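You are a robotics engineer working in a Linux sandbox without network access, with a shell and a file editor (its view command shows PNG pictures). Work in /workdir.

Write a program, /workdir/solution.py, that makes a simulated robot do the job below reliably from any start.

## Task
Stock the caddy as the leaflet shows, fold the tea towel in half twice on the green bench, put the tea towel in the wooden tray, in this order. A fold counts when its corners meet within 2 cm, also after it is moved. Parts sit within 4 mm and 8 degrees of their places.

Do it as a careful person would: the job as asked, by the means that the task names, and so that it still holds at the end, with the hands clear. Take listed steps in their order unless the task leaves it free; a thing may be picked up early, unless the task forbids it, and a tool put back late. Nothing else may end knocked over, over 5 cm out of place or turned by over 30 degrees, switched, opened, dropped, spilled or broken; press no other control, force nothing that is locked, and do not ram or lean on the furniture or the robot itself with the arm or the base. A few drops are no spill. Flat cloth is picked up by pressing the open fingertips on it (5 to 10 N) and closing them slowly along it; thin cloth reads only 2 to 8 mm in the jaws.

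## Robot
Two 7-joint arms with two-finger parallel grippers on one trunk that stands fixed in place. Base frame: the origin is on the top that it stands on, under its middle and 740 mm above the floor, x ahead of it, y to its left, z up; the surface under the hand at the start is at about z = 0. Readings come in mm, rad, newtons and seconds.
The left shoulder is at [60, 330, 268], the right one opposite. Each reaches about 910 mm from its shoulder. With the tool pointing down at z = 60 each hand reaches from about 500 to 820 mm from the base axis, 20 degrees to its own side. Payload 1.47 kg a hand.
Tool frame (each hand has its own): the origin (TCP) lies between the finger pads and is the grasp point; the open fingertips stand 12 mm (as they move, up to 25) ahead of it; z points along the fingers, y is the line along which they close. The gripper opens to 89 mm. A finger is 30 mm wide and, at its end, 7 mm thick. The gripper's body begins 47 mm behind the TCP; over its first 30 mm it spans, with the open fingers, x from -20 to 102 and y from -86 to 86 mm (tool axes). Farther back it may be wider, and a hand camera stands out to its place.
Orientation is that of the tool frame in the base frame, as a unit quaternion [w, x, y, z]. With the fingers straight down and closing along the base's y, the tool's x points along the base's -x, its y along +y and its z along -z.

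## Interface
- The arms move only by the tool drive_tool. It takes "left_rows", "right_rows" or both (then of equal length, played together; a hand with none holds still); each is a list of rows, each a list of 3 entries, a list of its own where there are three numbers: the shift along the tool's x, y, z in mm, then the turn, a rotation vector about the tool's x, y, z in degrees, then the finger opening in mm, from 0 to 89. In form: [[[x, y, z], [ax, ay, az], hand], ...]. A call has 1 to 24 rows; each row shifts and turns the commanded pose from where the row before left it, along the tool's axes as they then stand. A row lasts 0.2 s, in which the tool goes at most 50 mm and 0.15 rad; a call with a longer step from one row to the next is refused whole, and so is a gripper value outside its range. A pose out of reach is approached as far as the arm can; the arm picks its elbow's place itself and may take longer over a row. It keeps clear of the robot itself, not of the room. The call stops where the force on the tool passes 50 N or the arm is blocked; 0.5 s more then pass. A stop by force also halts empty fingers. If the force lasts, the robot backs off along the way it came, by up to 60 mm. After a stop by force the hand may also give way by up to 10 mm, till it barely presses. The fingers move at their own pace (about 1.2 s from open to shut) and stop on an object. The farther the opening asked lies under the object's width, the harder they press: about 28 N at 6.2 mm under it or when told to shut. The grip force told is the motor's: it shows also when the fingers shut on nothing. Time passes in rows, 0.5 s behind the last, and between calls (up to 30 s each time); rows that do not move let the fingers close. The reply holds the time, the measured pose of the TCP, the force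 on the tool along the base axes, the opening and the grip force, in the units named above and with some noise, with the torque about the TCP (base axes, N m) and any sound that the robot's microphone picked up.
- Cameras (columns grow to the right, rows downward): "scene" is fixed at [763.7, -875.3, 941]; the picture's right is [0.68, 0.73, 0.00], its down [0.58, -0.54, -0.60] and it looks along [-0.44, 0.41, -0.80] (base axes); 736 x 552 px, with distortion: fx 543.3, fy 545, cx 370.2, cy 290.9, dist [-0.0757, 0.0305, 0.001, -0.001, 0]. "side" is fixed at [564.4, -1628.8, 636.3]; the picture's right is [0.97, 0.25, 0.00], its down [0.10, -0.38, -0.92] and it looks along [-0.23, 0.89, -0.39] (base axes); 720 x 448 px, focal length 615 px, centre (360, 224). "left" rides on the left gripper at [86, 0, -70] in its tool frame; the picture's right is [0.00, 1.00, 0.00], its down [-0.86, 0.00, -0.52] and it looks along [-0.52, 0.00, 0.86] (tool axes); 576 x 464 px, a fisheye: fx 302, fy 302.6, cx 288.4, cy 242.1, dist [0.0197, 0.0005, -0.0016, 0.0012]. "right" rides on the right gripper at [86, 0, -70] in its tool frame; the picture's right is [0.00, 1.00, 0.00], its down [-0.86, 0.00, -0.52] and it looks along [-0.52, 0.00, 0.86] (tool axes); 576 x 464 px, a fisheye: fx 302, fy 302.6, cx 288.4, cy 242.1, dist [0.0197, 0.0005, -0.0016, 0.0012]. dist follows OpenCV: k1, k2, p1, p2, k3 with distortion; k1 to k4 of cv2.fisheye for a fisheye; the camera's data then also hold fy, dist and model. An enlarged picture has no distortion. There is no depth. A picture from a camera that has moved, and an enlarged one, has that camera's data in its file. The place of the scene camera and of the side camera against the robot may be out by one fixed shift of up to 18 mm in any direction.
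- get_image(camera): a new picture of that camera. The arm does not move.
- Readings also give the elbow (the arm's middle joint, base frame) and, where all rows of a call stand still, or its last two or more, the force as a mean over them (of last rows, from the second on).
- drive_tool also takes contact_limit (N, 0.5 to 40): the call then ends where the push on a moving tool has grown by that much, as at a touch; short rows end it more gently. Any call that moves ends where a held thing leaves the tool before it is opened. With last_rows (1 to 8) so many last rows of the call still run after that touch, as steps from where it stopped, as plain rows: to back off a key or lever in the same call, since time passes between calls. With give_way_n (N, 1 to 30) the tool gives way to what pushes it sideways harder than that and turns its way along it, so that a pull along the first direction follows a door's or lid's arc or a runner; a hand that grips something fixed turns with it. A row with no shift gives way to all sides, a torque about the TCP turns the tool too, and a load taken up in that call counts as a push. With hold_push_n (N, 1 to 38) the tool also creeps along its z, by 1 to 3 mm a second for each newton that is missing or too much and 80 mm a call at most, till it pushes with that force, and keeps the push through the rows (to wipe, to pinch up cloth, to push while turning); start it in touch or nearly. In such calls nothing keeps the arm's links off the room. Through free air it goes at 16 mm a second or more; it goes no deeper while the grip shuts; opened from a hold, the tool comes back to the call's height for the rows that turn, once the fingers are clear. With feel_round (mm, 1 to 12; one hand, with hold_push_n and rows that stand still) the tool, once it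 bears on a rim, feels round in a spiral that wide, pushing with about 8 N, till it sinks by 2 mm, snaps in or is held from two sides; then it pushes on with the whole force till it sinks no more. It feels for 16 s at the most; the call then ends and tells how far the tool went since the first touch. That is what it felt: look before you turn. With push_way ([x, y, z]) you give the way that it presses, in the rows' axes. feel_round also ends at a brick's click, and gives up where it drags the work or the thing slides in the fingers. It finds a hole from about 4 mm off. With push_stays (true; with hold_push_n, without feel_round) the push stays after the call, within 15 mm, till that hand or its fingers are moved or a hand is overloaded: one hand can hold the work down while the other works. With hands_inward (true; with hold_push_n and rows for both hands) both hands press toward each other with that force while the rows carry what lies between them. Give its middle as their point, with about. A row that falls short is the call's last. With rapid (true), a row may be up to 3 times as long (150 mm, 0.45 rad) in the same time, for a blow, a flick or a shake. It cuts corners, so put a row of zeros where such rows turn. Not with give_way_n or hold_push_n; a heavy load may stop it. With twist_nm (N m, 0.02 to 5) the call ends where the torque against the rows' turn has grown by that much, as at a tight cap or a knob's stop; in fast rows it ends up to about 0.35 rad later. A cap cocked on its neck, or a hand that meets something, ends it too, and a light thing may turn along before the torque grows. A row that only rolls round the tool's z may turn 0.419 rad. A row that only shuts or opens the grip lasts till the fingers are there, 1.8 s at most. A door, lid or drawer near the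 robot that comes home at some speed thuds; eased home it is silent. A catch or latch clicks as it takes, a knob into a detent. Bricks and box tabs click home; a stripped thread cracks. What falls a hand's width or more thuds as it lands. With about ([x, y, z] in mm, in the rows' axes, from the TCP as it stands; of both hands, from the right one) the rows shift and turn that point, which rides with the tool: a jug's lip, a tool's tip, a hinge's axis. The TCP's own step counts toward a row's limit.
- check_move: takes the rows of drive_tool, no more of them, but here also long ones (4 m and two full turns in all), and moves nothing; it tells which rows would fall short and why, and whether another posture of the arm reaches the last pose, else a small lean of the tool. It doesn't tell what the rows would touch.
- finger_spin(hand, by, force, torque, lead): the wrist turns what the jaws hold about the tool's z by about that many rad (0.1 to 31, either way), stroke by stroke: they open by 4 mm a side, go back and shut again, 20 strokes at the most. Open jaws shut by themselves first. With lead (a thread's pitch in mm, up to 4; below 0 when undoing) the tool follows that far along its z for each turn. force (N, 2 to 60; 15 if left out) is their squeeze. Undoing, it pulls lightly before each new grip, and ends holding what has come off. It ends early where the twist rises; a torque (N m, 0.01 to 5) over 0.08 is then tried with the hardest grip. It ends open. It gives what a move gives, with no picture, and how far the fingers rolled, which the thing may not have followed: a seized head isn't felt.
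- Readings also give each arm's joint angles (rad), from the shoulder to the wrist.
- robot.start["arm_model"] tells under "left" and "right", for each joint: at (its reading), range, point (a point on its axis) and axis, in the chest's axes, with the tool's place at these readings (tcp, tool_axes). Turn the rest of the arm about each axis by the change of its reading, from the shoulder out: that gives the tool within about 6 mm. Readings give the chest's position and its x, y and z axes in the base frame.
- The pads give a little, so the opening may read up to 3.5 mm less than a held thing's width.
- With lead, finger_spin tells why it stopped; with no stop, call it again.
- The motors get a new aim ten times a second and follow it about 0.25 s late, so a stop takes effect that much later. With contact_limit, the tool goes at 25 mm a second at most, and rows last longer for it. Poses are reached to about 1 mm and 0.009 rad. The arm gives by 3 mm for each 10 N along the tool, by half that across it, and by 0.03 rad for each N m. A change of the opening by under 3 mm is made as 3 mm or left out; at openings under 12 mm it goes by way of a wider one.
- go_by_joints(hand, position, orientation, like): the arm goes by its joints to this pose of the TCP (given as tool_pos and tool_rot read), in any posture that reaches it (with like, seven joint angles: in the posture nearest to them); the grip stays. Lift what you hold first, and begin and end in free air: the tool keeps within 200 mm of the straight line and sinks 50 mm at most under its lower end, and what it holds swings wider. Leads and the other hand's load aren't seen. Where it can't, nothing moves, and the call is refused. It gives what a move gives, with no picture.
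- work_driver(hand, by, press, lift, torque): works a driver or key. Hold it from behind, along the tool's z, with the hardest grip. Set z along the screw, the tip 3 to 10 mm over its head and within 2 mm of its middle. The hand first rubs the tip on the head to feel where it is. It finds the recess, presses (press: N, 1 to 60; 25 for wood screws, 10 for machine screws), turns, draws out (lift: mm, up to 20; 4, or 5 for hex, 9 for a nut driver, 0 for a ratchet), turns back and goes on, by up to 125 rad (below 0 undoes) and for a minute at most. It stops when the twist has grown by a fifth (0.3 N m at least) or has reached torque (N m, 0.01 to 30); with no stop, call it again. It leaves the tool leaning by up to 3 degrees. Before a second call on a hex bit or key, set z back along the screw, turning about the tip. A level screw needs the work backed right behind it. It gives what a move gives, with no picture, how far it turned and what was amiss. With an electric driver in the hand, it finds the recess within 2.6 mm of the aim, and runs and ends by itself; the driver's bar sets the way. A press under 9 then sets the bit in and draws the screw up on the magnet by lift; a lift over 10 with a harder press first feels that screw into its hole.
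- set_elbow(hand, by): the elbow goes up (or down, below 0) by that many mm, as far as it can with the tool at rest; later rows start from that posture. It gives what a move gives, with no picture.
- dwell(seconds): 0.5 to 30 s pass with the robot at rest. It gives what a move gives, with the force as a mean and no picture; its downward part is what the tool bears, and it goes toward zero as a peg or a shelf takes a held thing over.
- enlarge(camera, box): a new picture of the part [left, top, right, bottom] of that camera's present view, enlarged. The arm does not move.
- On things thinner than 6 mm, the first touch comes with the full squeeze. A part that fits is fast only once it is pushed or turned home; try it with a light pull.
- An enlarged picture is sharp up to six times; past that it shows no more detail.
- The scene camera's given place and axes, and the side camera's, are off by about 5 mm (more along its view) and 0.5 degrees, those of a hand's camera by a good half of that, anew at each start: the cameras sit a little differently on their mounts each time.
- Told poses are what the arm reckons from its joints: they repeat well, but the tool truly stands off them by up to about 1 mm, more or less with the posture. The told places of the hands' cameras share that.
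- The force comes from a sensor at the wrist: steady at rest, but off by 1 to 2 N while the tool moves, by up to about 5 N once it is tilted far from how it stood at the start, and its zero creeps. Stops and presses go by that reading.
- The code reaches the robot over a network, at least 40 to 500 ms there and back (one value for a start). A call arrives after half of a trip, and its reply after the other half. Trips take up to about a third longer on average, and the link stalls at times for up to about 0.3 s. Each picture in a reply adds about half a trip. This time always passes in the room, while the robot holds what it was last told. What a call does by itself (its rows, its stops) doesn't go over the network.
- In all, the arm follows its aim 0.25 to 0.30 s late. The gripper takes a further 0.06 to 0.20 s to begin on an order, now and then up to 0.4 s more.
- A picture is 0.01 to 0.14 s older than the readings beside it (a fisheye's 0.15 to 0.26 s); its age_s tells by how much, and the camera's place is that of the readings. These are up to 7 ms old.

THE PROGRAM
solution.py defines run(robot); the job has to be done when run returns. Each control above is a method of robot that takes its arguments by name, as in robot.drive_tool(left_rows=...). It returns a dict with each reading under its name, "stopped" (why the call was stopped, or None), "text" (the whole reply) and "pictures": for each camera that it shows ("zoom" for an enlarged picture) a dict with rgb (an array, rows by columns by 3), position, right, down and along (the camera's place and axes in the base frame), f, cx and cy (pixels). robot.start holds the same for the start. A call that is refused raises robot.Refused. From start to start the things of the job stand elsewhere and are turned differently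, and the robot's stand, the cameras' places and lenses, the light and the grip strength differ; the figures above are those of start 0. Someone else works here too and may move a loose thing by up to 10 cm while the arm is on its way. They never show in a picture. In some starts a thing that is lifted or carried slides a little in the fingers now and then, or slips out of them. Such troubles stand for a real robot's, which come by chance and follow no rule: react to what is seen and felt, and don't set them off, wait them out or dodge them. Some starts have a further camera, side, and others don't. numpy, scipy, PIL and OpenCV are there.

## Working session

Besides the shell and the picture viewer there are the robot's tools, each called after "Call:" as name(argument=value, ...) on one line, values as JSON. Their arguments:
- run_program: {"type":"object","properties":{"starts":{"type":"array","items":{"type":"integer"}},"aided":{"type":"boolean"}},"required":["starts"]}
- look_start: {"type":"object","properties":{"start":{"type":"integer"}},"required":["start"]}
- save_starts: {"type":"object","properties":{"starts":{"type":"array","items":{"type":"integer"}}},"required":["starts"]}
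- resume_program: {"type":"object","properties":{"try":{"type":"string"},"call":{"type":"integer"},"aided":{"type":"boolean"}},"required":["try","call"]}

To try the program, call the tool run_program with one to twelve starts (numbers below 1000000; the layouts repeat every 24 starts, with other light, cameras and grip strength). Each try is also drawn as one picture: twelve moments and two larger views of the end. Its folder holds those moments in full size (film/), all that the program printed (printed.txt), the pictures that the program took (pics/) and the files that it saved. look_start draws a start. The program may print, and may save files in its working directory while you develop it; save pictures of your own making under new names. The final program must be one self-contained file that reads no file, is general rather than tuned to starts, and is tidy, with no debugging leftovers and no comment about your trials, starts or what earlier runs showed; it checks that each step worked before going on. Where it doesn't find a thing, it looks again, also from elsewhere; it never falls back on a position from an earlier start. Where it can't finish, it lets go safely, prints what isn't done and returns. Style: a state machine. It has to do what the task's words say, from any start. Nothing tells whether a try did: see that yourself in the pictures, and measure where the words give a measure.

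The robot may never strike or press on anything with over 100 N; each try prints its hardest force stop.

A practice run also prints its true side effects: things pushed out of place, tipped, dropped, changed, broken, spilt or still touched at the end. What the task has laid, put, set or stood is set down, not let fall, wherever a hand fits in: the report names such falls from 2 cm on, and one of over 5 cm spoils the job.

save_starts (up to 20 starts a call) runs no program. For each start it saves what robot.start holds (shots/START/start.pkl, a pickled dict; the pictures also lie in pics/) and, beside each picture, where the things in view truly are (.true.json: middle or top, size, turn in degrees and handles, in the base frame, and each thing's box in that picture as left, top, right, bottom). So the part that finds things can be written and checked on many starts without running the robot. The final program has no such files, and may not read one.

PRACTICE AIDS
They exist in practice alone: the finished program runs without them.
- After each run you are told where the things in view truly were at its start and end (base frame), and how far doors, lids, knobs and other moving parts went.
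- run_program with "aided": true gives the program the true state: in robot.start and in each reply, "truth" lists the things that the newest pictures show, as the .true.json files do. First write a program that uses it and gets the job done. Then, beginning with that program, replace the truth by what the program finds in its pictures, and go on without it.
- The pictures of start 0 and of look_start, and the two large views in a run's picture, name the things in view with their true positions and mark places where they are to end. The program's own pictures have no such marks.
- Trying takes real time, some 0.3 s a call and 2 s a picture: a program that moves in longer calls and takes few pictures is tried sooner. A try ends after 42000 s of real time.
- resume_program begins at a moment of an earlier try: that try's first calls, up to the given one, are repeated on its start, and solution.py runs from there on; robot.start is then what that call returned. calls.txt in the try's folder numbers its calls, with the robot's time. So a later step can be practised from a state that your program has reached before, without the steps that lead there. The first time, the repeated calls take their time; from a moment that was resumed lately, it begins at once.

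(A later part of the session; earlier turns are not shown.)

View /workdir/runs/037_start147/film.png

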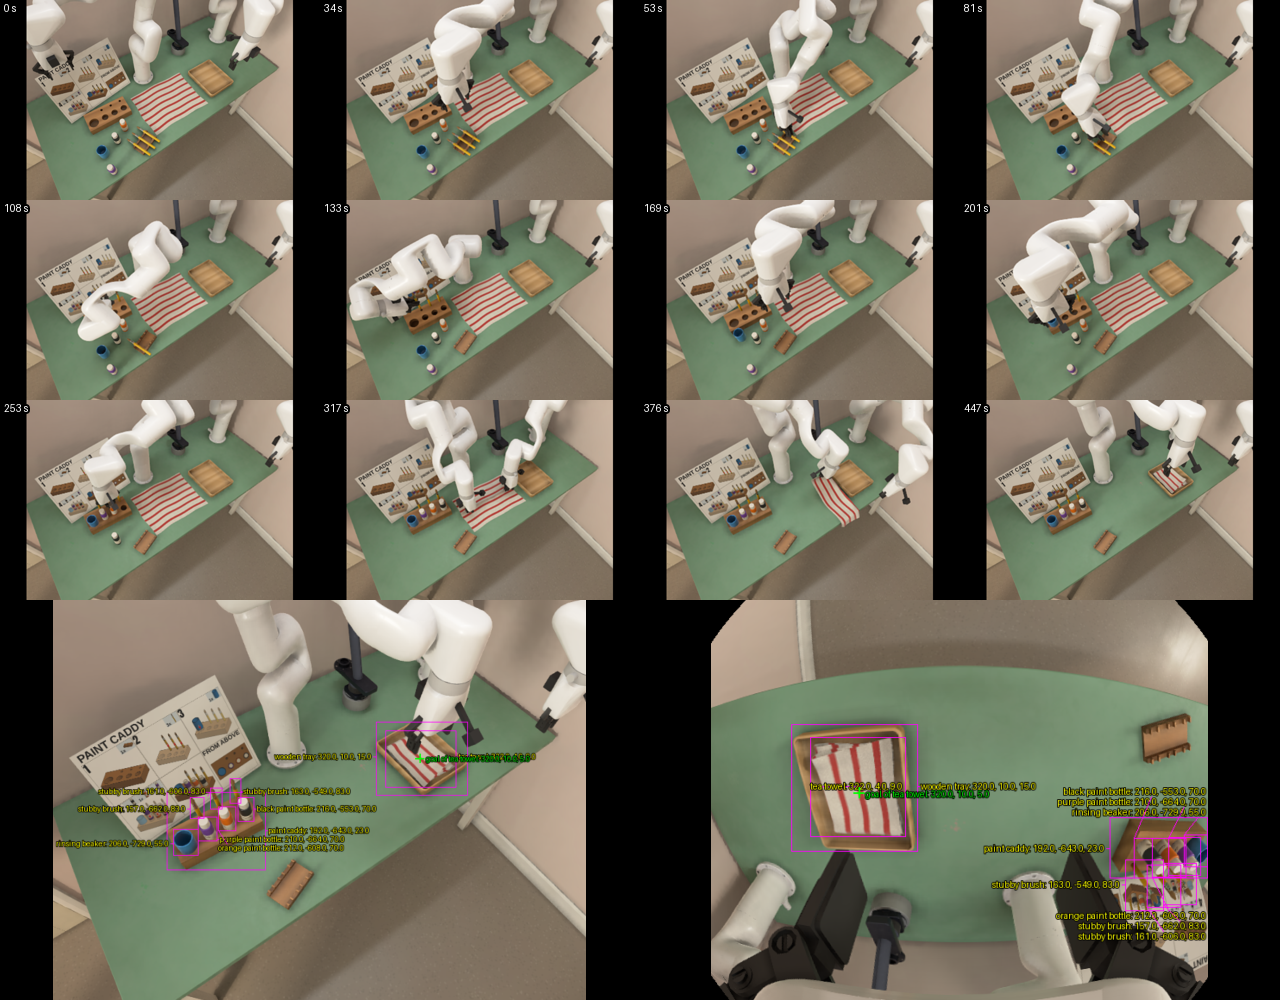

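```bash
cd /workdir; cat > tmp/chk37.py <<'EOF'
import numpy as np, itertools
# start: caddy(x,y,yaw), beaker, purple, orange, black, brushes, corners
D={
136:((212,-659,92),(233,-743),(231,-679),(227,-622),(226,-566),[(179,-681),(176,-624),(174,-569)],[(402,-61,11),(399,-54,9),(408,-50,8),(404,-61,6)]),
137:((144,-645,97),(173,-727),(164,-663),(158,-606),(151,-551),[(106,-613),(112,-668),(98,-558)],[(405,-61,11),(400,-55,9),(406,-54,8),(403,-62,6)]),
138:((150,-662,84),(159,-748),(166,-684),(172,-629),(178,-572),[(113,-678),(120,-622),(126,-566)],[(412,-59,11),(408,-50,9),(410,-51,8),(406,-61,6)]),
139:((193,-616,87),(207,-702),(210,-636),(213,-580),(216,-526),[(158,-634),(163,-522),(161,-578)],[(417,-63,10),(415,-56,9),(413,-55,7),(409,-60,6)]),
140:((181,-690,106),(221,-767),(203,-706),(188,-651),(174,-597),[(154,-719),(138,-665),(123,-611)],[(408,-62,10),(407,-55,9),(406,-57,7),(403,-61,6)]),
141:((189,-669,98),(220,-750),(210,-685),(201,-631),(193,-576),[(158,-694),(151,-639),(142,-583)],[(412,-63,10),(410,-54,9),(409,-58,8),(406,-65,6)]),
142:((181,-658,87),(195,-743),(197,-678),(200,-622),(203,-567),[(146,-676),(148,-620),(151,-563)],[(410,-61,10),(407,-55,9),(406,-57,8),(404,-62,6)]),
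143:((220,-680,99),(251,-761),(241,-698),(233,-642),(223,-586),[(171,-594),(180,-649),(190,-705)],[(414,-60,10),(412,-51,9),(412,-54,7),(409,-61,6)]),
144:((183,-655,106),(224,-731),(206,-669),(191,-616),(175,-561),[(156,-683),(140,-629),(125,-575)],[(402,-64,11),(400,-56,9),(406,-52,8),(401,-62,6)]),
145:((147,-657,92),(169,-740),(166,-676),(165,-620),(162,-564),[(112,-622),(114,-678),(110,-565)],[(412,-62,10),(409,-56,8),(410,-53,8),(407,-62,6)]),
146:((162,-681,90),(180,-765),(180,-701),(181,-646),(180,-588),[(129,-701),(129,-645),(128,-589)],[(409,-62,11),(408,-54,9),(405,-58,8),(403,-63,6)]),
147:((192,-643,87),(206,-729),(210,-664),(212,-608),(216,-553),[(157,-662),(161,-606),(163,-549)],[(415,-63,11),(412,-57,9),(409,-57,7),(407,-63,6)]),
}
def chk(D):
  for k,(c,bk,p,o,b,br,co) in D.items():
    a=np.radians(c[2]);u=np.array([np.cos(a),np.sin(a)]);v=np.array([-u[1],u[0]])
    H=lambda s,t:np.array(c[:2])+s*u+t*v
    e=[np.linalg.norm(H(*h)-q) for h,q in zip([(-85,-18),(-20,-18),(36,-18),(92,-18)],[bk,p,o,b])]
    e+=[min(np.linalg.norm(H(s,34)-q) for q in br) for s in(-20,36,92)]
    print(k,'worst part %.1f'%max(e),'corner spread %.1f'%max(np.linalg.norm(np.subtract(i,j)) for i,j in itertools.combinations(co,2)))
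if __name__=='__main__': chk(D)
EOF
python3 tmp/chk37.py; awk '$2>140 && $2<200' runs/037_start147/calls.txt | cut -c1-160; ls runs/037_start147/pics | grep -v json | tr '\n' ' '
```

```text
136 worst part 1.8 corner spread 12.9
137 worst part 1.2 corner spread 8.8
138 worst part 1.1 corner spread 11.6
139 worst part 1.0 corner spread 9.4
140 worst part 1.9 corner spread 7.8
141 worst part 1.5 corner spread 12.1
142 worst part 1.6 corner spread 8.2
143 worst part 1.1 corner spread 10.9
144 worst part 0.9 corner spread 13.0
145 worst part 1.7 corner spread 9.7
146 worst part 1.4 corner spread 10.7
147 worst part 1.5 corner spread 9.4
71 141.5 s drive_tool
72 142.9 s drive_tool
73 145.1 s drive_tool
74 149.8 s drive_tool
75 151.1 s go_by_joints
76 151.4 s get_image
77 154.8 s drive_tool
78 155.1 s get_image
79 155.2 s enlarge
80 156.8 s drive_tool
81 159.8 s drive_tool
82 161.2 s drive_tool
83 162.7 s drive_tool
84 164.7 s drive_tool
85 166.4 s drive_tool
86 166.7 s get_image
87 168.8 s drive_tool
88 169.1 s get_image
89 172.3 s drive_tool
90 175.1 s drive_tool
91 175.4 s get_image
92 175.7 s enlarge
93 177.2 s drive_tool
94 180.0 s drive_tool
95 181.9 s drive_tool
96 183.4 s drive_tool
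97 183.7 s get_image
98 183.8 s enlarge
99 187.0 s drive_tool
100 187.3 s get_image
101 187.5 s enlarge
102 189.6 s drive_tool
103 193.1 s drive_tool
104 194.9 s drive_tool
105 196.1 s drive_tool
106 198.3 s drive_tool
000_left.png 000_right.png 000_scene.png 000_side.png 005_right.png 008_right.png 010_right.png 014_right.png 015_zoom.png 017_right.png 020_right.png 024_right.png 025_zoom.png 032_right.png 033_zoom.png 036_right.png 037_zoom.png 046_right.png 049_right.png 050_zoom.png 056_right.png 057_zoom.png 060_right.png 061_zoom.png 070_right.png 073_right.png 074_zoom.png 080_right.png 081_zoom.png 085_right.png 086_zoom.png 096_right.png 098_right.png 099_zoom.png 107_right.png 110_right.png 113_right.png 114_zoom.png 120_right.png 121_zoom.png 123_right.png 124_zoom.png 133_right.png 135_right.png 136_zoom.png 142_right.png 143_zoom.png 145_right.png 146_zoom.png 154_right.png 156_right.png 157_zoom.png 163_right.png 164_zoom.png 166_right.png 167_zoom.png 175_right.png 177_right.png 178_zoom.png 184_right.png 185_zoom.png 187_right.png 188_zoom.png 196_right.png 199_right.png 204_right.png 218_right.png 221_left.png 223_right.png 232_left.png 234_left.png 237_left.png 239_left.png 241_left.png 243_left.png 245_left.png 247_left.png 249_left.png 251_left.png 254_right.png 261_right.png 264_right.png 271_right.png 278_right.png 
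```

```bash
cd /workdir; grep -n "is not in the fingers" -B45 -A25 solution.py | sed -n 1,140p
```

```text
1256-        if fit < GOOD_FIT:
1257-            caddy, fit = find_shifted_caddy(views, self.caddy, self.free_holes)
1258-        if fit < GOOD_FIT:
1259-            return ["caddy"]
1260-        self.caddy = caddy
1261-        filled = [hole for hole in self.plan if self.is_stocked(views, hole)]
1262-        wanted, loose = [kind for hole, kind in self.plan.items() if hole not in filled], []
1263-        for known in self.loose:
1264-            part, fit = refit(self.unhidden(views, known), known, (5, 4, 3, 2))
1265-            if fit > GOOD_FIT and part.kind in wanted:
1266-                wanted.remove(part.kind)
1267-                loose.append(part if length((part.middle - known.middle)[:2]) > 4 else known)
1268-        for kind in list(wanted) if len(views) > 1 else ():
1269-            twins = [part for part in loose + [seated(self.plan[h], caddy, h) for h in filled] if part.kind is kind]
1270-            others = [view.without([twin.skin() for twin in twins]) for view in views]
1271-            part, fit = find_part(others, kind, caddy)
1272-            if fit <= GOOD_FIT:
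1273-                part, fit = find_wedged(others, kind, caddy)
1274-            if fit > GOOD_FIT:
1275-                wanted.remove(kind)
1276-                loose.append(part)
1277-        if not wanted:
1278-            self.filled, self.loose = filled, loose
1279-        return [kind.name for kind in wanted]
1280-
1281-    def free_spots(self, view):
1282-        """A few places, in easy reach, where the bench is seen to be bare and nothing stands near."""
1283-        spots = at_height(grid(*[np.arange(low, high, 30) for low, high in zip(*RIGHT_SIDE)]), 0)
1284-        cells = view.cells(spots[:, None] + 45 * circle(16))
1285-        spots = spots[(view.shows(("green",), cells) * view.clear[cells]).mean(1) > 0.9]
1286-        room = np.linalg.norm(spots[:, None, :2] - self.obstacles()[:, :2], axis=2).min(1)
1287-        stretch = np.abs(np.linalg.norm(spots - self.kinematics.points[0], axis=1) - 560)
1288-        return [spots[i] for i in np.argsort(0.4 * stretch - np.minimum(room, 110))[:3] if room[i] > 50]
1289-
1290-    # ---- moves
1291-
1292-    def go_home(self):
1293-        if self.travel(HOME):
1294-            self.arms.take_posture(HAND, HOME_JOINTS)
1295-
1296-    def holds_part(self):
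1297-        return self.load is not None and abs(self.arms.gap(HAND) - self.width) < 4
1298-
1299-    def check_hold(self):
1300-        if not self.holds_part():
1301:            raise Trouble(f"the {self.part.kind.name} is not in the fingers")
1302-
1303-    def look_at_load(self, also=()):
1304-        """Measures how the part sits in the fingers; gives the pictures, which also show points."""
1305-        view, tool = self.eyes.look(), self.arms.pose(HAND)
1306-        pictures = [view, self.eyes.zoom(view, np.vstack([self.load.carried_by(tool).skin(), *also]))]
1307-        load, fit = fit_load(pictures, tool, self.load)
1308-        self.check_hold()
1309-        if fit < GOOD_FIT:
1310-            raise Trouble(f"the {load.kind.name} can't be made out in the fingers")
1311-        self.load = load
1312-        return [picture.without([part.skin() for part in [load.carried_by(tool), *self.parts(self.part)]])
1313-                for picture in pictures]
1314-
1315-    def let_go(self):
1316-        self.arms.grip(HAND, self.width + 8)
1317-        self.load = None
1318-        self.arms.move(HAND, *way_off(self.arms.pose(HAND))[1:], step=20)
1319-
1320-    def take_on(self, errands, hole):
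1321-        """Plans the best of these errands, each a part and the point for its foot, if one works."""
1322-        choice = choose_grasp(self.kinematics, self.arms.joints(HAND), self.arms.pose(HAND),
1323-                              [(part, foot, self.obstacles(part)) for part, foot in errands])
1324-        if choice:
1325-            self.part, self.foot, self.grasp, self.way = choice
1326-            self.hole, self.misses, self.width = hole, 0, grip_width(self.part.relative_to(self.grasp))
```

```bash
cd /workdir; python3 - <<'EOF'
from PIL import Image
fs=['096_right','098_right','099_zoom','107_right','110_right','113_right']
ims=[Image.open(f'runs/037_start147/pics/{f}.png').convert('RGB').resize((432,348)) for f in fs]
s=Image.new('RGB',(432*3,348*2))
for i,m in enumerate(ims): s.paste(m,((i%3)*432,(i//3)*348))
s.save('tmp/a147.png')
EOF
sed -n 1326,1470p solution.py
```

```text
            self.hole, self.misses, self.width = hole, 0, grip_width(self.part.relative_to(self.grasp))
        return bool(choice)

    # ---- states

    def get_bearings(self):
        """Finds the leaflet and the caddy, on which the camera's mount is measured as well."""
        self.arms.move("left", LEFT_HALF_TURNED, LEFT_AT_REST)
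        self.eyes.mount = ORIGIN
        for views in self.look_round(TURNED_LOOKOUTS + LOOKOUTS):
            if len(views) > len(TURNED_LOOKOUTS):
                caddy, mount, fit = calibrate(views, find_empty_caddy(views)[0])
                views = [Picture(view.data, mount, view.covers) for view in views]
                leaflet, leaflet_fit = find_leaflet(views)
                if fit > EXACT_FIT and leaflet_fit > GOOD_FIT:
                    self.caddy, self.leaflet, self.eyes.mount = caddy, leaflet, mount
                    self.go_home()
                    return self.read_leaflet
        raise Trouble("the caddy or the leaflet is not to be seen")

    def read_leaflet(self):
        plan = self.leaflet.outer(on_plan(CORNERS * CADDY_SIZE / 2))
        for views in self.look_round([Pose(vec(360, plan[:, 1].mean() + aside, 320), hanging(0, 8, 0))
                                      for aside in (0, -80, 80)]):
            close = self.eyes.zoom(views[-1], plan)
            bottles = read_plan(close, fit_leaflet([close], self.leaflet, (6, 4, 2))[0])
            if bottles:
                self.plan = {**dict.fromkeys(BRUSH_HOLES[::-1], BRUSH), BEAKER_HOLE: BEAKER,
                             **dict(zip(BOTTLE_HOLES, bottles))}
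                return self.survey
        raise Trouble("the plan on the leaflet can't be read")

    def survey(self):
        missing = ["way to a lookout"]
        self.go_home()
        for views in self.look_round(LOOKOUTS):
            missing = self.take_stock(views)
            if not missing:
                return self.choose if self.free_holes else None
        raise Trouble("not found: " + ", ".join(missing))

    def choose(self):
        """Plans the next part's way into the caddy; failing that, makes room for it."""
        self.go_home()
        kind = next(kind for hole, kind in self.plan.items() if hole not in self.filled)
        parts = [part for part in self.loose if part.kind is kind]
        for hole in [hole for hole in self.plan if self.plan[hole] is kind and hole not in self.filled]:
            if self.take_on([(part, seated(kind, self.caddy, hole).foot) for part in parts], hole):
                return self.approach

        def distance(other):
            return distance_to_line(other.skin(), parts[0].foot, parts[0].at(kind.height + 100))

        near = [other for other in self.loose if other.kind not in (kind, BRUSH) and distance(other) < 100]
        spots = self.free_spots(self.eyes.look())
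        for other in sorted(near, key=distance) + parts * (kind is not BRUSH):
            if self.take_on([(other, spot) for spot in spots], None):
                return self.approach
        self.snags = []
        raise Trouble(f"there is no way to bring the {kind.name} into the caddy")

    def approach(self):
        """Goes over the part and makes sure where it is."""
        self.arms.follow({HAND: self.way}, self.width + JAW_PLAY)
        view = self.eyes.look()
        pictures = self.unhidden([view, self.eyes.zoom(view, self.part.skin())], self.part)
        part, fit = fit_close_up(*pictures, self.part)
        if fit < GOOD_FIT:
            raise Trouble(f"the {part.kind.name} is no longer where it was seen")
        turn = rotation(swing(self.part.axis, part.axis)) if part.lean > 3 else np.eye(3)
        self.grasp = Pose(part.middle + turn @ (self.grasp.p - self.part.middle), turn @ self.grasp.R)
        self.loose = [part if other is self.part else other for other in self.loose]
        self.part = part
        return self.pick

    def pick(self):
        self.arms.move(HAND, over(self.grasp, APPROACH - 15), step=15)
        if self.arms.feel(HAND, self.grasp, 5, 6) > 5:
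            opening = self.arms.gap(HAND)
            self.snags.append(self.arms.pose(HAND).outer([(0, side * (opening / 2 + 4), fingertip(opening))
                                                          for side in (-1, 1)]))
            raise Trouble(f"the fingers met something on their way to the {self.part.kind.name}")
        self.arms.grip(HAND, self.width - 7)
        self.load = self.part.relative_to(self.grasp)
        self.check_hold()
        self.arms.move(HAND, lifted(self.grasp, self.load), step=15)
        self.look_at_load()
        return self.carry

    def carry(self):
        obstacles = self.obstacles(self.part)
        way = way_to_land(self.kinematics, self.arms.joints(HAND), self.arms.pose(HAND), self.load,
                          landings(self.load, self.foot, obstacles, TIGHT_ROOM), obstacles)
        if way is None:
            raise Trouble(f"there is no way to set the {self.part.kind.name} down as it is held")
        self.arms.follow({HAND: way})
        return self.line_up if self.hole else self.set_aside

    def set_aside(self):
        self.look_at_load()
        landing = standing(self.load, self.foot, self.arms.pose(HAND).R)
        self.arms.move(HAND, landing.raised(50), landing.raised(20), step=10)
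        self.arms.feel(HAND, landing.raised(-2), 2, 4)
        self.loose = [Part(part.kind, self.foot, UP) if part is self.part else part for part in self.loose]
        self.let_go()
        return self.survey

    def line_up(self):
        """Sees the part and its hole in the same pictures, and brings the one over the other."""
        pictures = self.look_at_load([mouth_of(self.caddy, self.hole) + self.hole.radius * circle(8)])
        caddy, fit = fit_caddy(pictures, self.caddy, self.free_holes, (6, 4, 3, 2, 1))
        if fit < GOOD_FIT:
            raise Trouble("the caddy is no longer where it was seen")
        self.caddy, self.foot = caddy, seated(self.part.kind, caddy, self.hole).foot
        here = self.arms.pose(HAND)
        held, landing = self.load.carried_by(here), standing(self.load, self.foot, here.R)
        if held.lean > 6:
            self.arms.move(HAND, here.raised(20))
            return self.carry
        if held.lean > 2:
            self.arms.move(HAND, above(landing, self.load), step=5)
            return self.line_up
        self.arms.move(HAND, landing.raised(self.hole.depth + 5), step=5)
        return self.insert

    def insert(self):
        """Lowers the part into its hole, gently at the rim; from there it goes back up."""
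        here, depth = self.arms.pose(HAND), self.hole.depth
        sight = heading(angle_of(self.foot - here.outer(CAMERA_PLACE)))
        landing = standing(self.load, self.foot + SHIFTS_AT_THE_RIM[self.misses] * sight, here.R)
        way = stepped([here, landing.raised(depth + 2.5), landing.raised(depth - 8)], 1.0)
        self.arms.play({HAND: way}, contact_limit=3)
        left = length(self.arms.pose(HAND).p - landing.p)
        if left < depth - 4.5 and self.holds_part():
            left = self.arms.feel(HAND, self.arms.pose(HAND).raised(-left), 3, 7)
        self.check_hold()
        if left < 8:
            return self.release
        self.arms.move(HAND, above(self.arms.pose(HAND), self.load), step=5)
        self.misses += 1
        if self.misses == len(SHIFTS_AT_THE_RIM):
            raise Trouble(f"the {self.part.kind.name} does not go into its hole")
        return self.line_up

    def release(self):
```

View /workdir/tmp/a147.png

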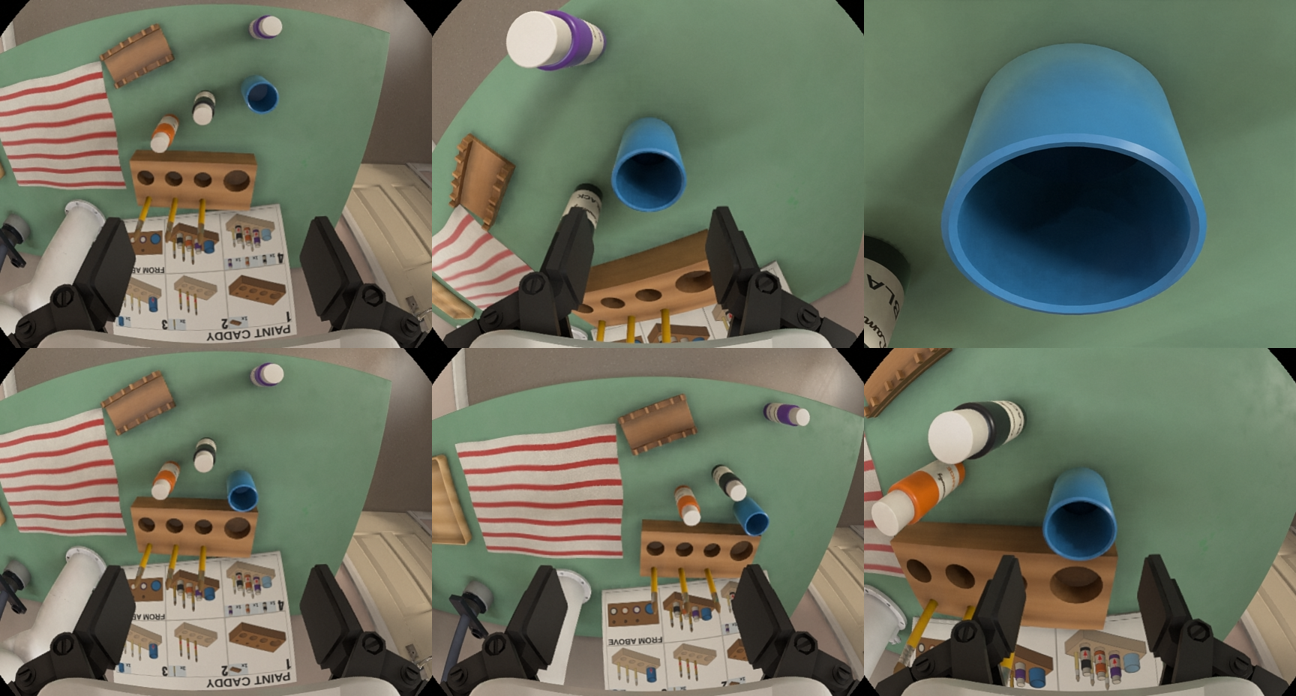

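```bash
cd /workdir; sed -n 1,470p solution.py
```

```text
"""Stocks the paint caddy, folds the tea towel in half twice and lays it in the wooden tray.

Two state machines do the job, one after the other: Stocking and Folding. They find things in the
pictures of the hands' cameras, first by colour and then by fitting outlines to edges. A state that
sees or feels something amiss raises Trouble; the machine then lets go, gets clear and looks anew.

Lengths are in mm and angles in degrees, in the base frame, unless said otherwise.
"""
import contextlib
import copy
import itertools
import time
from dataclasses import dataclass, replace
from functools import cached_property

import cv2
import numpy as np
from scipy import ndimage, stats
from scipy.spatial.transform import Rotation

HANDS = ("left", "right")
UP = np.array([0.0, 0.0, 1.0])


class Trouble(Exception):
    """A step did not work out; the message says what was seen or felt."""


# ------------------------------------------------------------------------------------ geometry

CORNERS = np.array([(1, 1), (-1, 1), (-1, -1), (1, -1)])


def vec(*values):
    return np.array(values, float)


def unit(vector):
    return vector / np.linalg.norm(vector, axis=-1, keepdims=True)


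def length(vector):
    return float(np.linalg.norm(vector))


def heading(angle):
    """The level unit vector at this angle from the base's x."""
    return vec(np.cos(np.radians(angle)), np.sin(np.radians(angle)), 0)


def angle_of(vector):
    return float(np.degrees(np.arctan2(vector[1], vector[0])))


def angle_between(a, b):
    return float(np.degrees(np.arctan2(length(np.cross(a, b)), np.dot(a, b))))


def wrapped(angle):
    return (angle + 180) % 360 - 180


def rotation(vector):
    """The matrix of a rotation vector (rad)."""
    return cv2.Rodrigues(np.asarray(vector, float))[0]


def turn_of(matrix):
    """The rotation vector (rad) of a matrix."""
    return Rotation.from_matrix(matrix).as_rotvec()


def swing(start, end):
    """The least rotation vector (rad) that takes one direction into another."""
    normal = np.cross(start, end)
    return normal / max(length(normal), 1e-12) * np.radians(angle_between(start, end))


def across(axis):
    """Two unit vectors square to the axis and to each other."""
    first = unit(np.cross(axis, np.eye(3)[np.argmin(np.abs(axis))]))
    return first, np.cross(axis, first)


def grid(first, second):
    return np.stack(np.meshgrid(first, second, indexing="ij"), -1).reshape(-1, 2)


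def at_height(points, height):
    return np.column_stack([points, np.full(len(points), height)])


def circle(count):
    angles = np.linspace(0, 2 * np.pi, count, endpoint=False)
    return np.column_stack([np.cos(angles), np.sin(angles), np.zeros(count)])


def hanging(camera_side, lean=0.0, toward=0.0):
    """Tool axes, fingers down, with the camera on one side and the wrist leaning to a heading."""
    side = heading(camera_side)
    upright = np.column_stack([side, np.cross(-UP, side), -UP])
    return rotation(np.radians(lean) * np.cross(UP, heading(toward))) @ upright


def fingertip(opening):
    """How far the fingertips stand ahead of the TCP; they swing on links as they close."""
    return float(np.sqrt(55.0 ** 2 - (opening / 2 - 8.2) ** 2) - 30)


@dataclass(frozen=True)
class Pose:
    p: np.ndarray
    R: np.ndarray

    def outer(self, points):
        """Takes points from this frame into the base frame."""
        return np.asarray(points) @ self.R.T + self.p

    def inner(self, points):
        """Takes points from the base frame into this frame."""
        return (np.asarray(points) - self.p) @ self.R

    def moved(self, shift):
        return Pose(self.p + shift, self.R)

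    def raised(self, height):
        return self.moved(height * UP)

    def backed(self, distance):
        return self.moved(-distance * self.R[:, 2])


ORIGIN = Pose(np.zeros(3), np.eye(3))


def level_pose(x, y, angle):
    return Pose(vec(x, y, 0), rotation(np.radians(angle) * UP))


def fingertips_at(point, axes, opening):
    """The tool pose that has the middle between the fingertips at this point."""
    return Pose(np.asarray(point, float), axes).backed(fingertip(opening))


def split_axes(axes):
    """Tool axes as a lean (rotation vector) and the camera's side before leaning."""
    lean = swing(-UP, axes[:, 2])
    return lean, angle_of(rotation(-lean) @ axes[:, 0])


def blend(start, end, shares, long_way=False):
    """Poses between two poses: lean and roll change evenly, the roll by the short or long way."""
    (lean0, side0), (lean1, side1) = split_axes(start.R), split_axes(end.R)
    roll = wrapped(side1 - side0)
    if long_way:
        roll -= 360 * np.sign(roll)
    return [Pose(start.p + s * (end.p - start.p), rotation(lean0 + s * (lean1 - lean0)) @ hanging(side0 + s * roll))
            for s in shares]


def rows_needed(start, end, step, turn=0.12):
    """How many rows the way between two poses takes, at a step (mm) and a turn (rad) a row."""
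    (lean0, side0), (lean1, side1) = split_axes(start.R), split_axes(end.R)
    angle = np.hypot(length(lean1 - lean0), np.radians(wrapped(side1 - side0)))
    return max(1, int(np.ceil(max(length(end.p - start.p) / step, angle / turn))))


def stepped(poses, step=40.0):
    """The poses, one a row, that lead through the given ones; the first is left out."""
    rows = []
    for start, end in zip(poses, poses[1:]):
        count = rows_needed(start, end, step)
        rows += blend(start, end, np.arange(1, count + 1) / count)
    return rows


# -------------------------------------------------------------------------------------- things

@dataclass(frozen=True)
class Kind:
    """A round part, measured from its foot: the end that goes into the caddy."""
    name: str
    bands: tuple        # (from, to, radius, colour)
    seams: tuple        # (where, radius) of lines round it
    ends: tuple         # (where, radius, rounding) of its ends
    mouth: float        # the radius of the opening in its top, if it has one
    grip: float         # where the fingertips reach down to when it stands
    width: float        # what the fingers close on there

    @property
    def radius(self):
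        return self.bands[0][2]

    @property
    def height(self):
        return self.bands[-1][1]

    @property
    def colour(self):
        return self.bands[0][3]

    def beyond(self, depth):
        """What is left to see of it when it is sunk so deep."""
        bands = tuple((max(start, depth), end, *rest) for start, end, *rest in self.bands if end > depth)
        seams = tuple(seam for seam in self.seams if seam[0] > depth)
        return replace(self, bands=bands, seams=seams, ends=self.ends[1:])


def bottle(colour):
    return Kind(f"{colour} bottle",
                bands=((0, 13.7, 16.25, colour), (13.7, 49.7, 16.5, "white"), (49.7, 78, 16.35, colour),
                       (80, 100, 12.85, "white")),
                seams=((13.7, 16.5), (49.7, 16.5), (80, 12.85)), ends=((0, 16.25, 0.75), (100, 12.85, 0.8)),
                mouth=0, grip=84, width=25)


BRUSH = Kind("brush", bands=((0, 106, 6.0, "yellow"), (106, 130, 5.0, None), (130, 143, 4.0, "wood"),
                             (143, 150, 2.0, None)),
             seams=((105.6, 5.9), (129, 4.5)), ends=((0, 6.0, 3.3),), mouth=0, grip=92, width=12)
BEAKER = Kind("beaker", bands=((0, 70, 25.1, "blue"),), seams=(), ends=((0, 25.1, 2.1), (70, 25.1, 0)),
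              mouth=22, grip=40, width=50)
BOTTLES = {colour: bottle(colour) for colour in ("purple", "orange", "black")}


@dataclass(frozen=True)
class Part:
    kind: Kind
    foot: np.ndarray
    axis: np.ndarray

    def at(self, distance):
        return self.foot + np.multiply.outer(distance, self.axis)

    @property
    def middle(self):
        return self.at(self.kind.height / 2)

    @property
    def lean(self):
        return angle_between(self.axis, UP)

    @property
    def frame(self):
        return Pose(self.foot, np.column_stack([*across(self.axis), self.axis]))

    def relative_to(self, pose):
        return Part(self.kind, pose.inner(self.foot), self.axis @ pose.R)

    def carried_by(self, pose):
        return Part(self.kind, pose.outer(self.foot), pose.R @ self.axis)

    def skin(self):
        """Points spread over the part's surface."""
        first, second = across(self.axis)
        rings = []
        for start, end, radius, _ in self.kind.bands:
            angles = np.linspace(0, 2 * np.pi, max(6, int(radius)), endpoint=False)
            ring = radius * (np.outer(np.cos(angles), first) + np.outer(np.sin(angles), second))
            rings += [self.at(s) + ring for s in np.linspace(start, end, int((end - start) / 10) + 2)]
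        return np.vstack(rings + [self.at(self.kind.height)])


@dataclass(frozen=True)
class Hole:
    """A hole in the caddy's frame, whose x runs along the caddy, away from the beaker's hole."""
    x: float
    y: float
    radius: float
    floor: float

    @property
    def depth(self):
        return CADDY_TOP - self.floor


@dataclass(frozen=True)
class Cloth:
    """The towel as it is seen to lie, open or folded: its points, and the rectangle round them."""
    points: np.ndarray
    pose: Pose
    size: np.ndarray

    def farthest(self, frame, x, y):
        """Its outermost point in a direction; both are given in a frame."""
        points = frame.inner(self.points)
        return points[(points @ (x, y, 0)).argmax()]

    @property
    def corners(self):
        return np.array([self.farthest(self.pose, *corner)[:2] for corner in CORNERS])

    def middle_at(self, x):
        """Its middle line's point at this distance along it."""
        return self.points[np.abs(self.pose.inner(self.points)[:, 0] - x) < 20].mean(0)


TRAY_SIZE = (230.0, 190.0)
TRAY_TOP = 30.0
REST_TOP = 16.0
CADDY_SIZE = (240.0, 112.0)
CADDY_TOP = 45.0
BEAKER_HOLE = Hole(-85, -18, 25.5, 20)
BOTTLE_HOLES = tuple(Hole(x, -18, 17.1, 20) for x in (-20, 36, 92))
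BRUSH_HOLES = tuple(Hole(x, 34, 6.5, 8) for x in (-20, 36, 92))
HOLES = (BEAKER_HOLE,) + BOTTLE_HOLES + BRUSH_HOLES

# The leaflet stands aslant. Its frame lies on the bench under the middle of its lower edge, and
# SHEET has its x along that edge and its y up the page. PLAN is the caddy as drawn from above.
SHEET = Pose(vec(0, 0, 5), rotation(np.radians((60, 0, 0))))
SHEET_SIZE = (420.0, 300.0)
PLAN_MIDDLE, PLAN_SCALE = vec(134.2, 63.8), 0.51


def mouth_of(caddy, hole):
    return caddy.outer(vec(hole.x, hole.y, CADDY_TOP))


def seated(kind, caddy, hole):
    return Part(kind, caddy.outer(vec(hole.x, hole.y, hole.floor)), UP)


def caddy_skin(caddy):
    top = grid(np.linspace(-0.5, 0.5, 21), np.linspace(-0.5, 0.5, 10)) * CADDY_SIZE
    return caddy.outer(at_height(top, CADDY_TOP))


def leaflet_skin(leaflet):
    page = grid(np.linspace(-0.5, 0.5, 22), np.linspace(0, 1, 16)) * SHEET_SIZE
    return leaflet.outer(SHEET.outer(at_height(page, 0)))


# ------------------------------------------------------------------------------------ planning

ELBOW_BACK_LIMIT = -90.0        # the walls behind the bench and to its left
ELBOW_LEFT_LIMIT = 400.0
LINK_ROOMS = (105, 105, 65, 65, 65)     # round the axes of the arm's links, from the shoulder out
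JAW_PLAY = 12.0                 # by how much the jaws open wider than a part that they go round
TIGHT_ROOM, FAIR_ROOM, AMPLE_ROOM = 2.0, 6.0, 18.0      # between the hand and other things
APPROACH = 70.0                 # how far above a grasp the hand stops to look
CARRY_HEIGHT = 60.0
HOVER = 16.0                    # how far above the caddy's top a part stops to be lined up


class Kinematics:
    """One arm's joints, to foresee the postures that it takes along a way."""

    def __init__(self, start, hand):
        model, chest = start["arm_model"][hand], vec(*start["chest position"])
        self.rest, self.range = np.array(model["at"]), np.array(model["range"])
        self.points, self.axes = np.array(model["point"]) + chest, unit(np.array(model["axis"]))
        self.tool = Pose(np.array(model["tcp"]) + chest, np.array(model["tool_axes"]).T)

    def forward(self, joints):
        """The tool's pose, and a point and the axis of each joint."""
        turned, shifted, points, axes = np.eye(3), np.zeros(3), [], []
        for point, axis, angle in zip(self.points, self.axes, joints - self.rest):
            points.append(turned @ point + shifted)
            axes.append(turned @ axis)
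            turned = turned @ rotation(axis * angle)
            shifted = points[-1] - turned @ point
        return Pose(turned @ self.tool.p + shifted, turned @ self.tool.R), np.array(points), np.array(axes)

    def solve(self, pose, joints, tries=25):
        """The joints nearest to the given ones that reach the pose and their points, or None."""
        for _ in range(tries):
            tool, points, axes = self.forward(joints)
            error = np.r_[(pose.p - tool.p) / 300, cv2.Rodrigues(pose.R @ tool.R.T)[0].ravel()]
            if np.abs(error).max() < 3e-3:
                return joints, points
            jacobian = np.vstack([np.cross(axes, tool.p - points).T / 300, axes.T])
            error *= min(1.0, 0.2 / length(error))
            change = jacobian.T @ np.linalg.solve(jacobian @ jacobian.T + 1e-3 * np.eye(6), error)
            joints = np.clip(joints + change, *self.range.T)
        return None

    def follow(self, poses, joints, obstacles):
        """The joints after these poses; None if one is out of reach or the arm meets something."""
        for pose in poses:
            solution = self.solve(pose, joints)
            if solution is None:
                return None
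            jump = np.abs(solution[0] - joints).max()
            joints, points = solution
            slack = np.minimum(joints - self.range[:, 0], self.range[:, 1] - joints).min()
            links = zip([0.75 * points[1] + 0.25 * points[2], *points[2:6]], points[2:7], LINK_ROOMS)
            if (slack < 0.06 or jump > 0.5 or joints[3] > 2.9 or joints[5] < 0.2
                    or length(points[5] - points[0]) > 635
                    or points[2:4, 0].min() < ELBOW_BACK_LIMIT or points[2:4, 1].max() > ELBOW_LEFT_LIMIT
                    or points[3:, 2].min() < 100
                    or any(distance_to_line(obstacles, start, end) < room for start, end, room in links)):
                return None
        return joints


def distance_to_line(points, start, end):
    way = end - start
    shares = np.clip((points - start) @ way / max(way @ way, 1e-9), 0, 1)
    return np.sqrt(((points - start - shares[:, None] * way) ** 2).sum(1).min(initial=1e9))


def hand_boxes(opening):
    """Boxes round one half of the hand: least and greatest x, y and z in the tool frame."""
    tip, pad = fingertip(opening), opening / 2
    return np.array([
        [(-15, pad, tip - 10), (15, pad + 7, tip)],             # fingertip
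        [(-15, pad, tip - 38), (15, pad + 14, tip - 10)],       # finger
        [(-17, pad, tip - 56), (17, pad + 28, tip - 38)],       # finger joint
        [(-17, 0, -77), (17, 52 + 0.4 * opening, tip - 56)],    # links
        [(-22, 0, -100), (32, 52, -47)],                        # body
        [(-33, 0, -160), (41, 52, -100)],
        [(-54, 0, -130), (-31, 24, -86)],                       # plug
        [(30, 0, -135), (108, 14, -68)],                        # camera
        [(-45, 0, -290), (45, 45, -160)]], float)               # wrist


def clearance(poses, opening, obstacles, load=None):
    """The least distance of the obstacles from the hand, and from its load, at these poses."""
    boxes = hand_boxes(opening)
    middles, halves = boxes.mean(1), (boxes[:, 1] - boxes[:, 0]) / 2
    least = 100.0
    for pose in poses:
        points = pose.inner(obstacles)
        if load is not None:
            least = min(least, distance_to_line(points, load.foot, load.at(load.kind.height)) - load.kind.radius)
        points[:, 1] = np.abs(points[:, 1])
        points = points[points[:, 1] < 140]
        beyond = np.maximum(np.abs(points[:, None] - middles) - halves, 0)
        least = min(least, np.sqrt((beyond ** 2).sum(2).min(initial=1e9)))
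        upward = np.abs(pose.R[2]) * (1, -1, 1)
        lowest = pose.p[2] + middles @ (pose.R[2, 0], upward[1], pose.R[2, 2]) - halves @ np.abs(upward)
        least = min(least, lowest[2:].min())
    return least


def detours(start, end):
    """Ways between two poses, ever higher: arches, and ways straight up, across and down."""
    shares = np.linspace(0, 1, 6)
    for rise, long_way in itertools.product((0, 40, 80, 130, 180), (False, True)):
        inner = blend(start, end, shares, long_way)[1:-1]
        yield [start, *[pose.raised(rise) for pose in inner], end]
        top = max(start.p[2], end.p[2]) + rise
        yield [start, *blend(*[pose.raised(top - pose.p[2]) for pose in (start, end)], shares, long_way), end]


def route(kinematics, joints, start, end, opening, obstacles, load=None):
    """A free way between two poses, as (poses, joints at its end); or None."""
    wanted = min(25.0, 0.8 * clearance([start, end], opening, obstacles, load))
    for corners in detours(start, end):
        poses = stepped(corners)
        if clearance(poses, opening, obstacles, load) >= wanted:
            reached = kinematics.follow(poses, joints, obstacles)
            if reached is not None:
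                return poses, reached
    return None


def grip_width(load):
    """What the fingers close on: a part that was taken aslant is held by its body."""
    return load.kind.width if load.axis[2] < -0.9 else 2 * load.kind.radius


def over(grasp, distance):
    """The pose over a grasp from which the fingers come down without a sideways sweep."""
    closing = grasp.R[:, 1]
    return grasp.moved(distance * unit(UP - closing[2] * closing))


def grasps(part):
    """Tool poses that grip the part, each with a small charge for being less handy."""
    kind = part.kind
```

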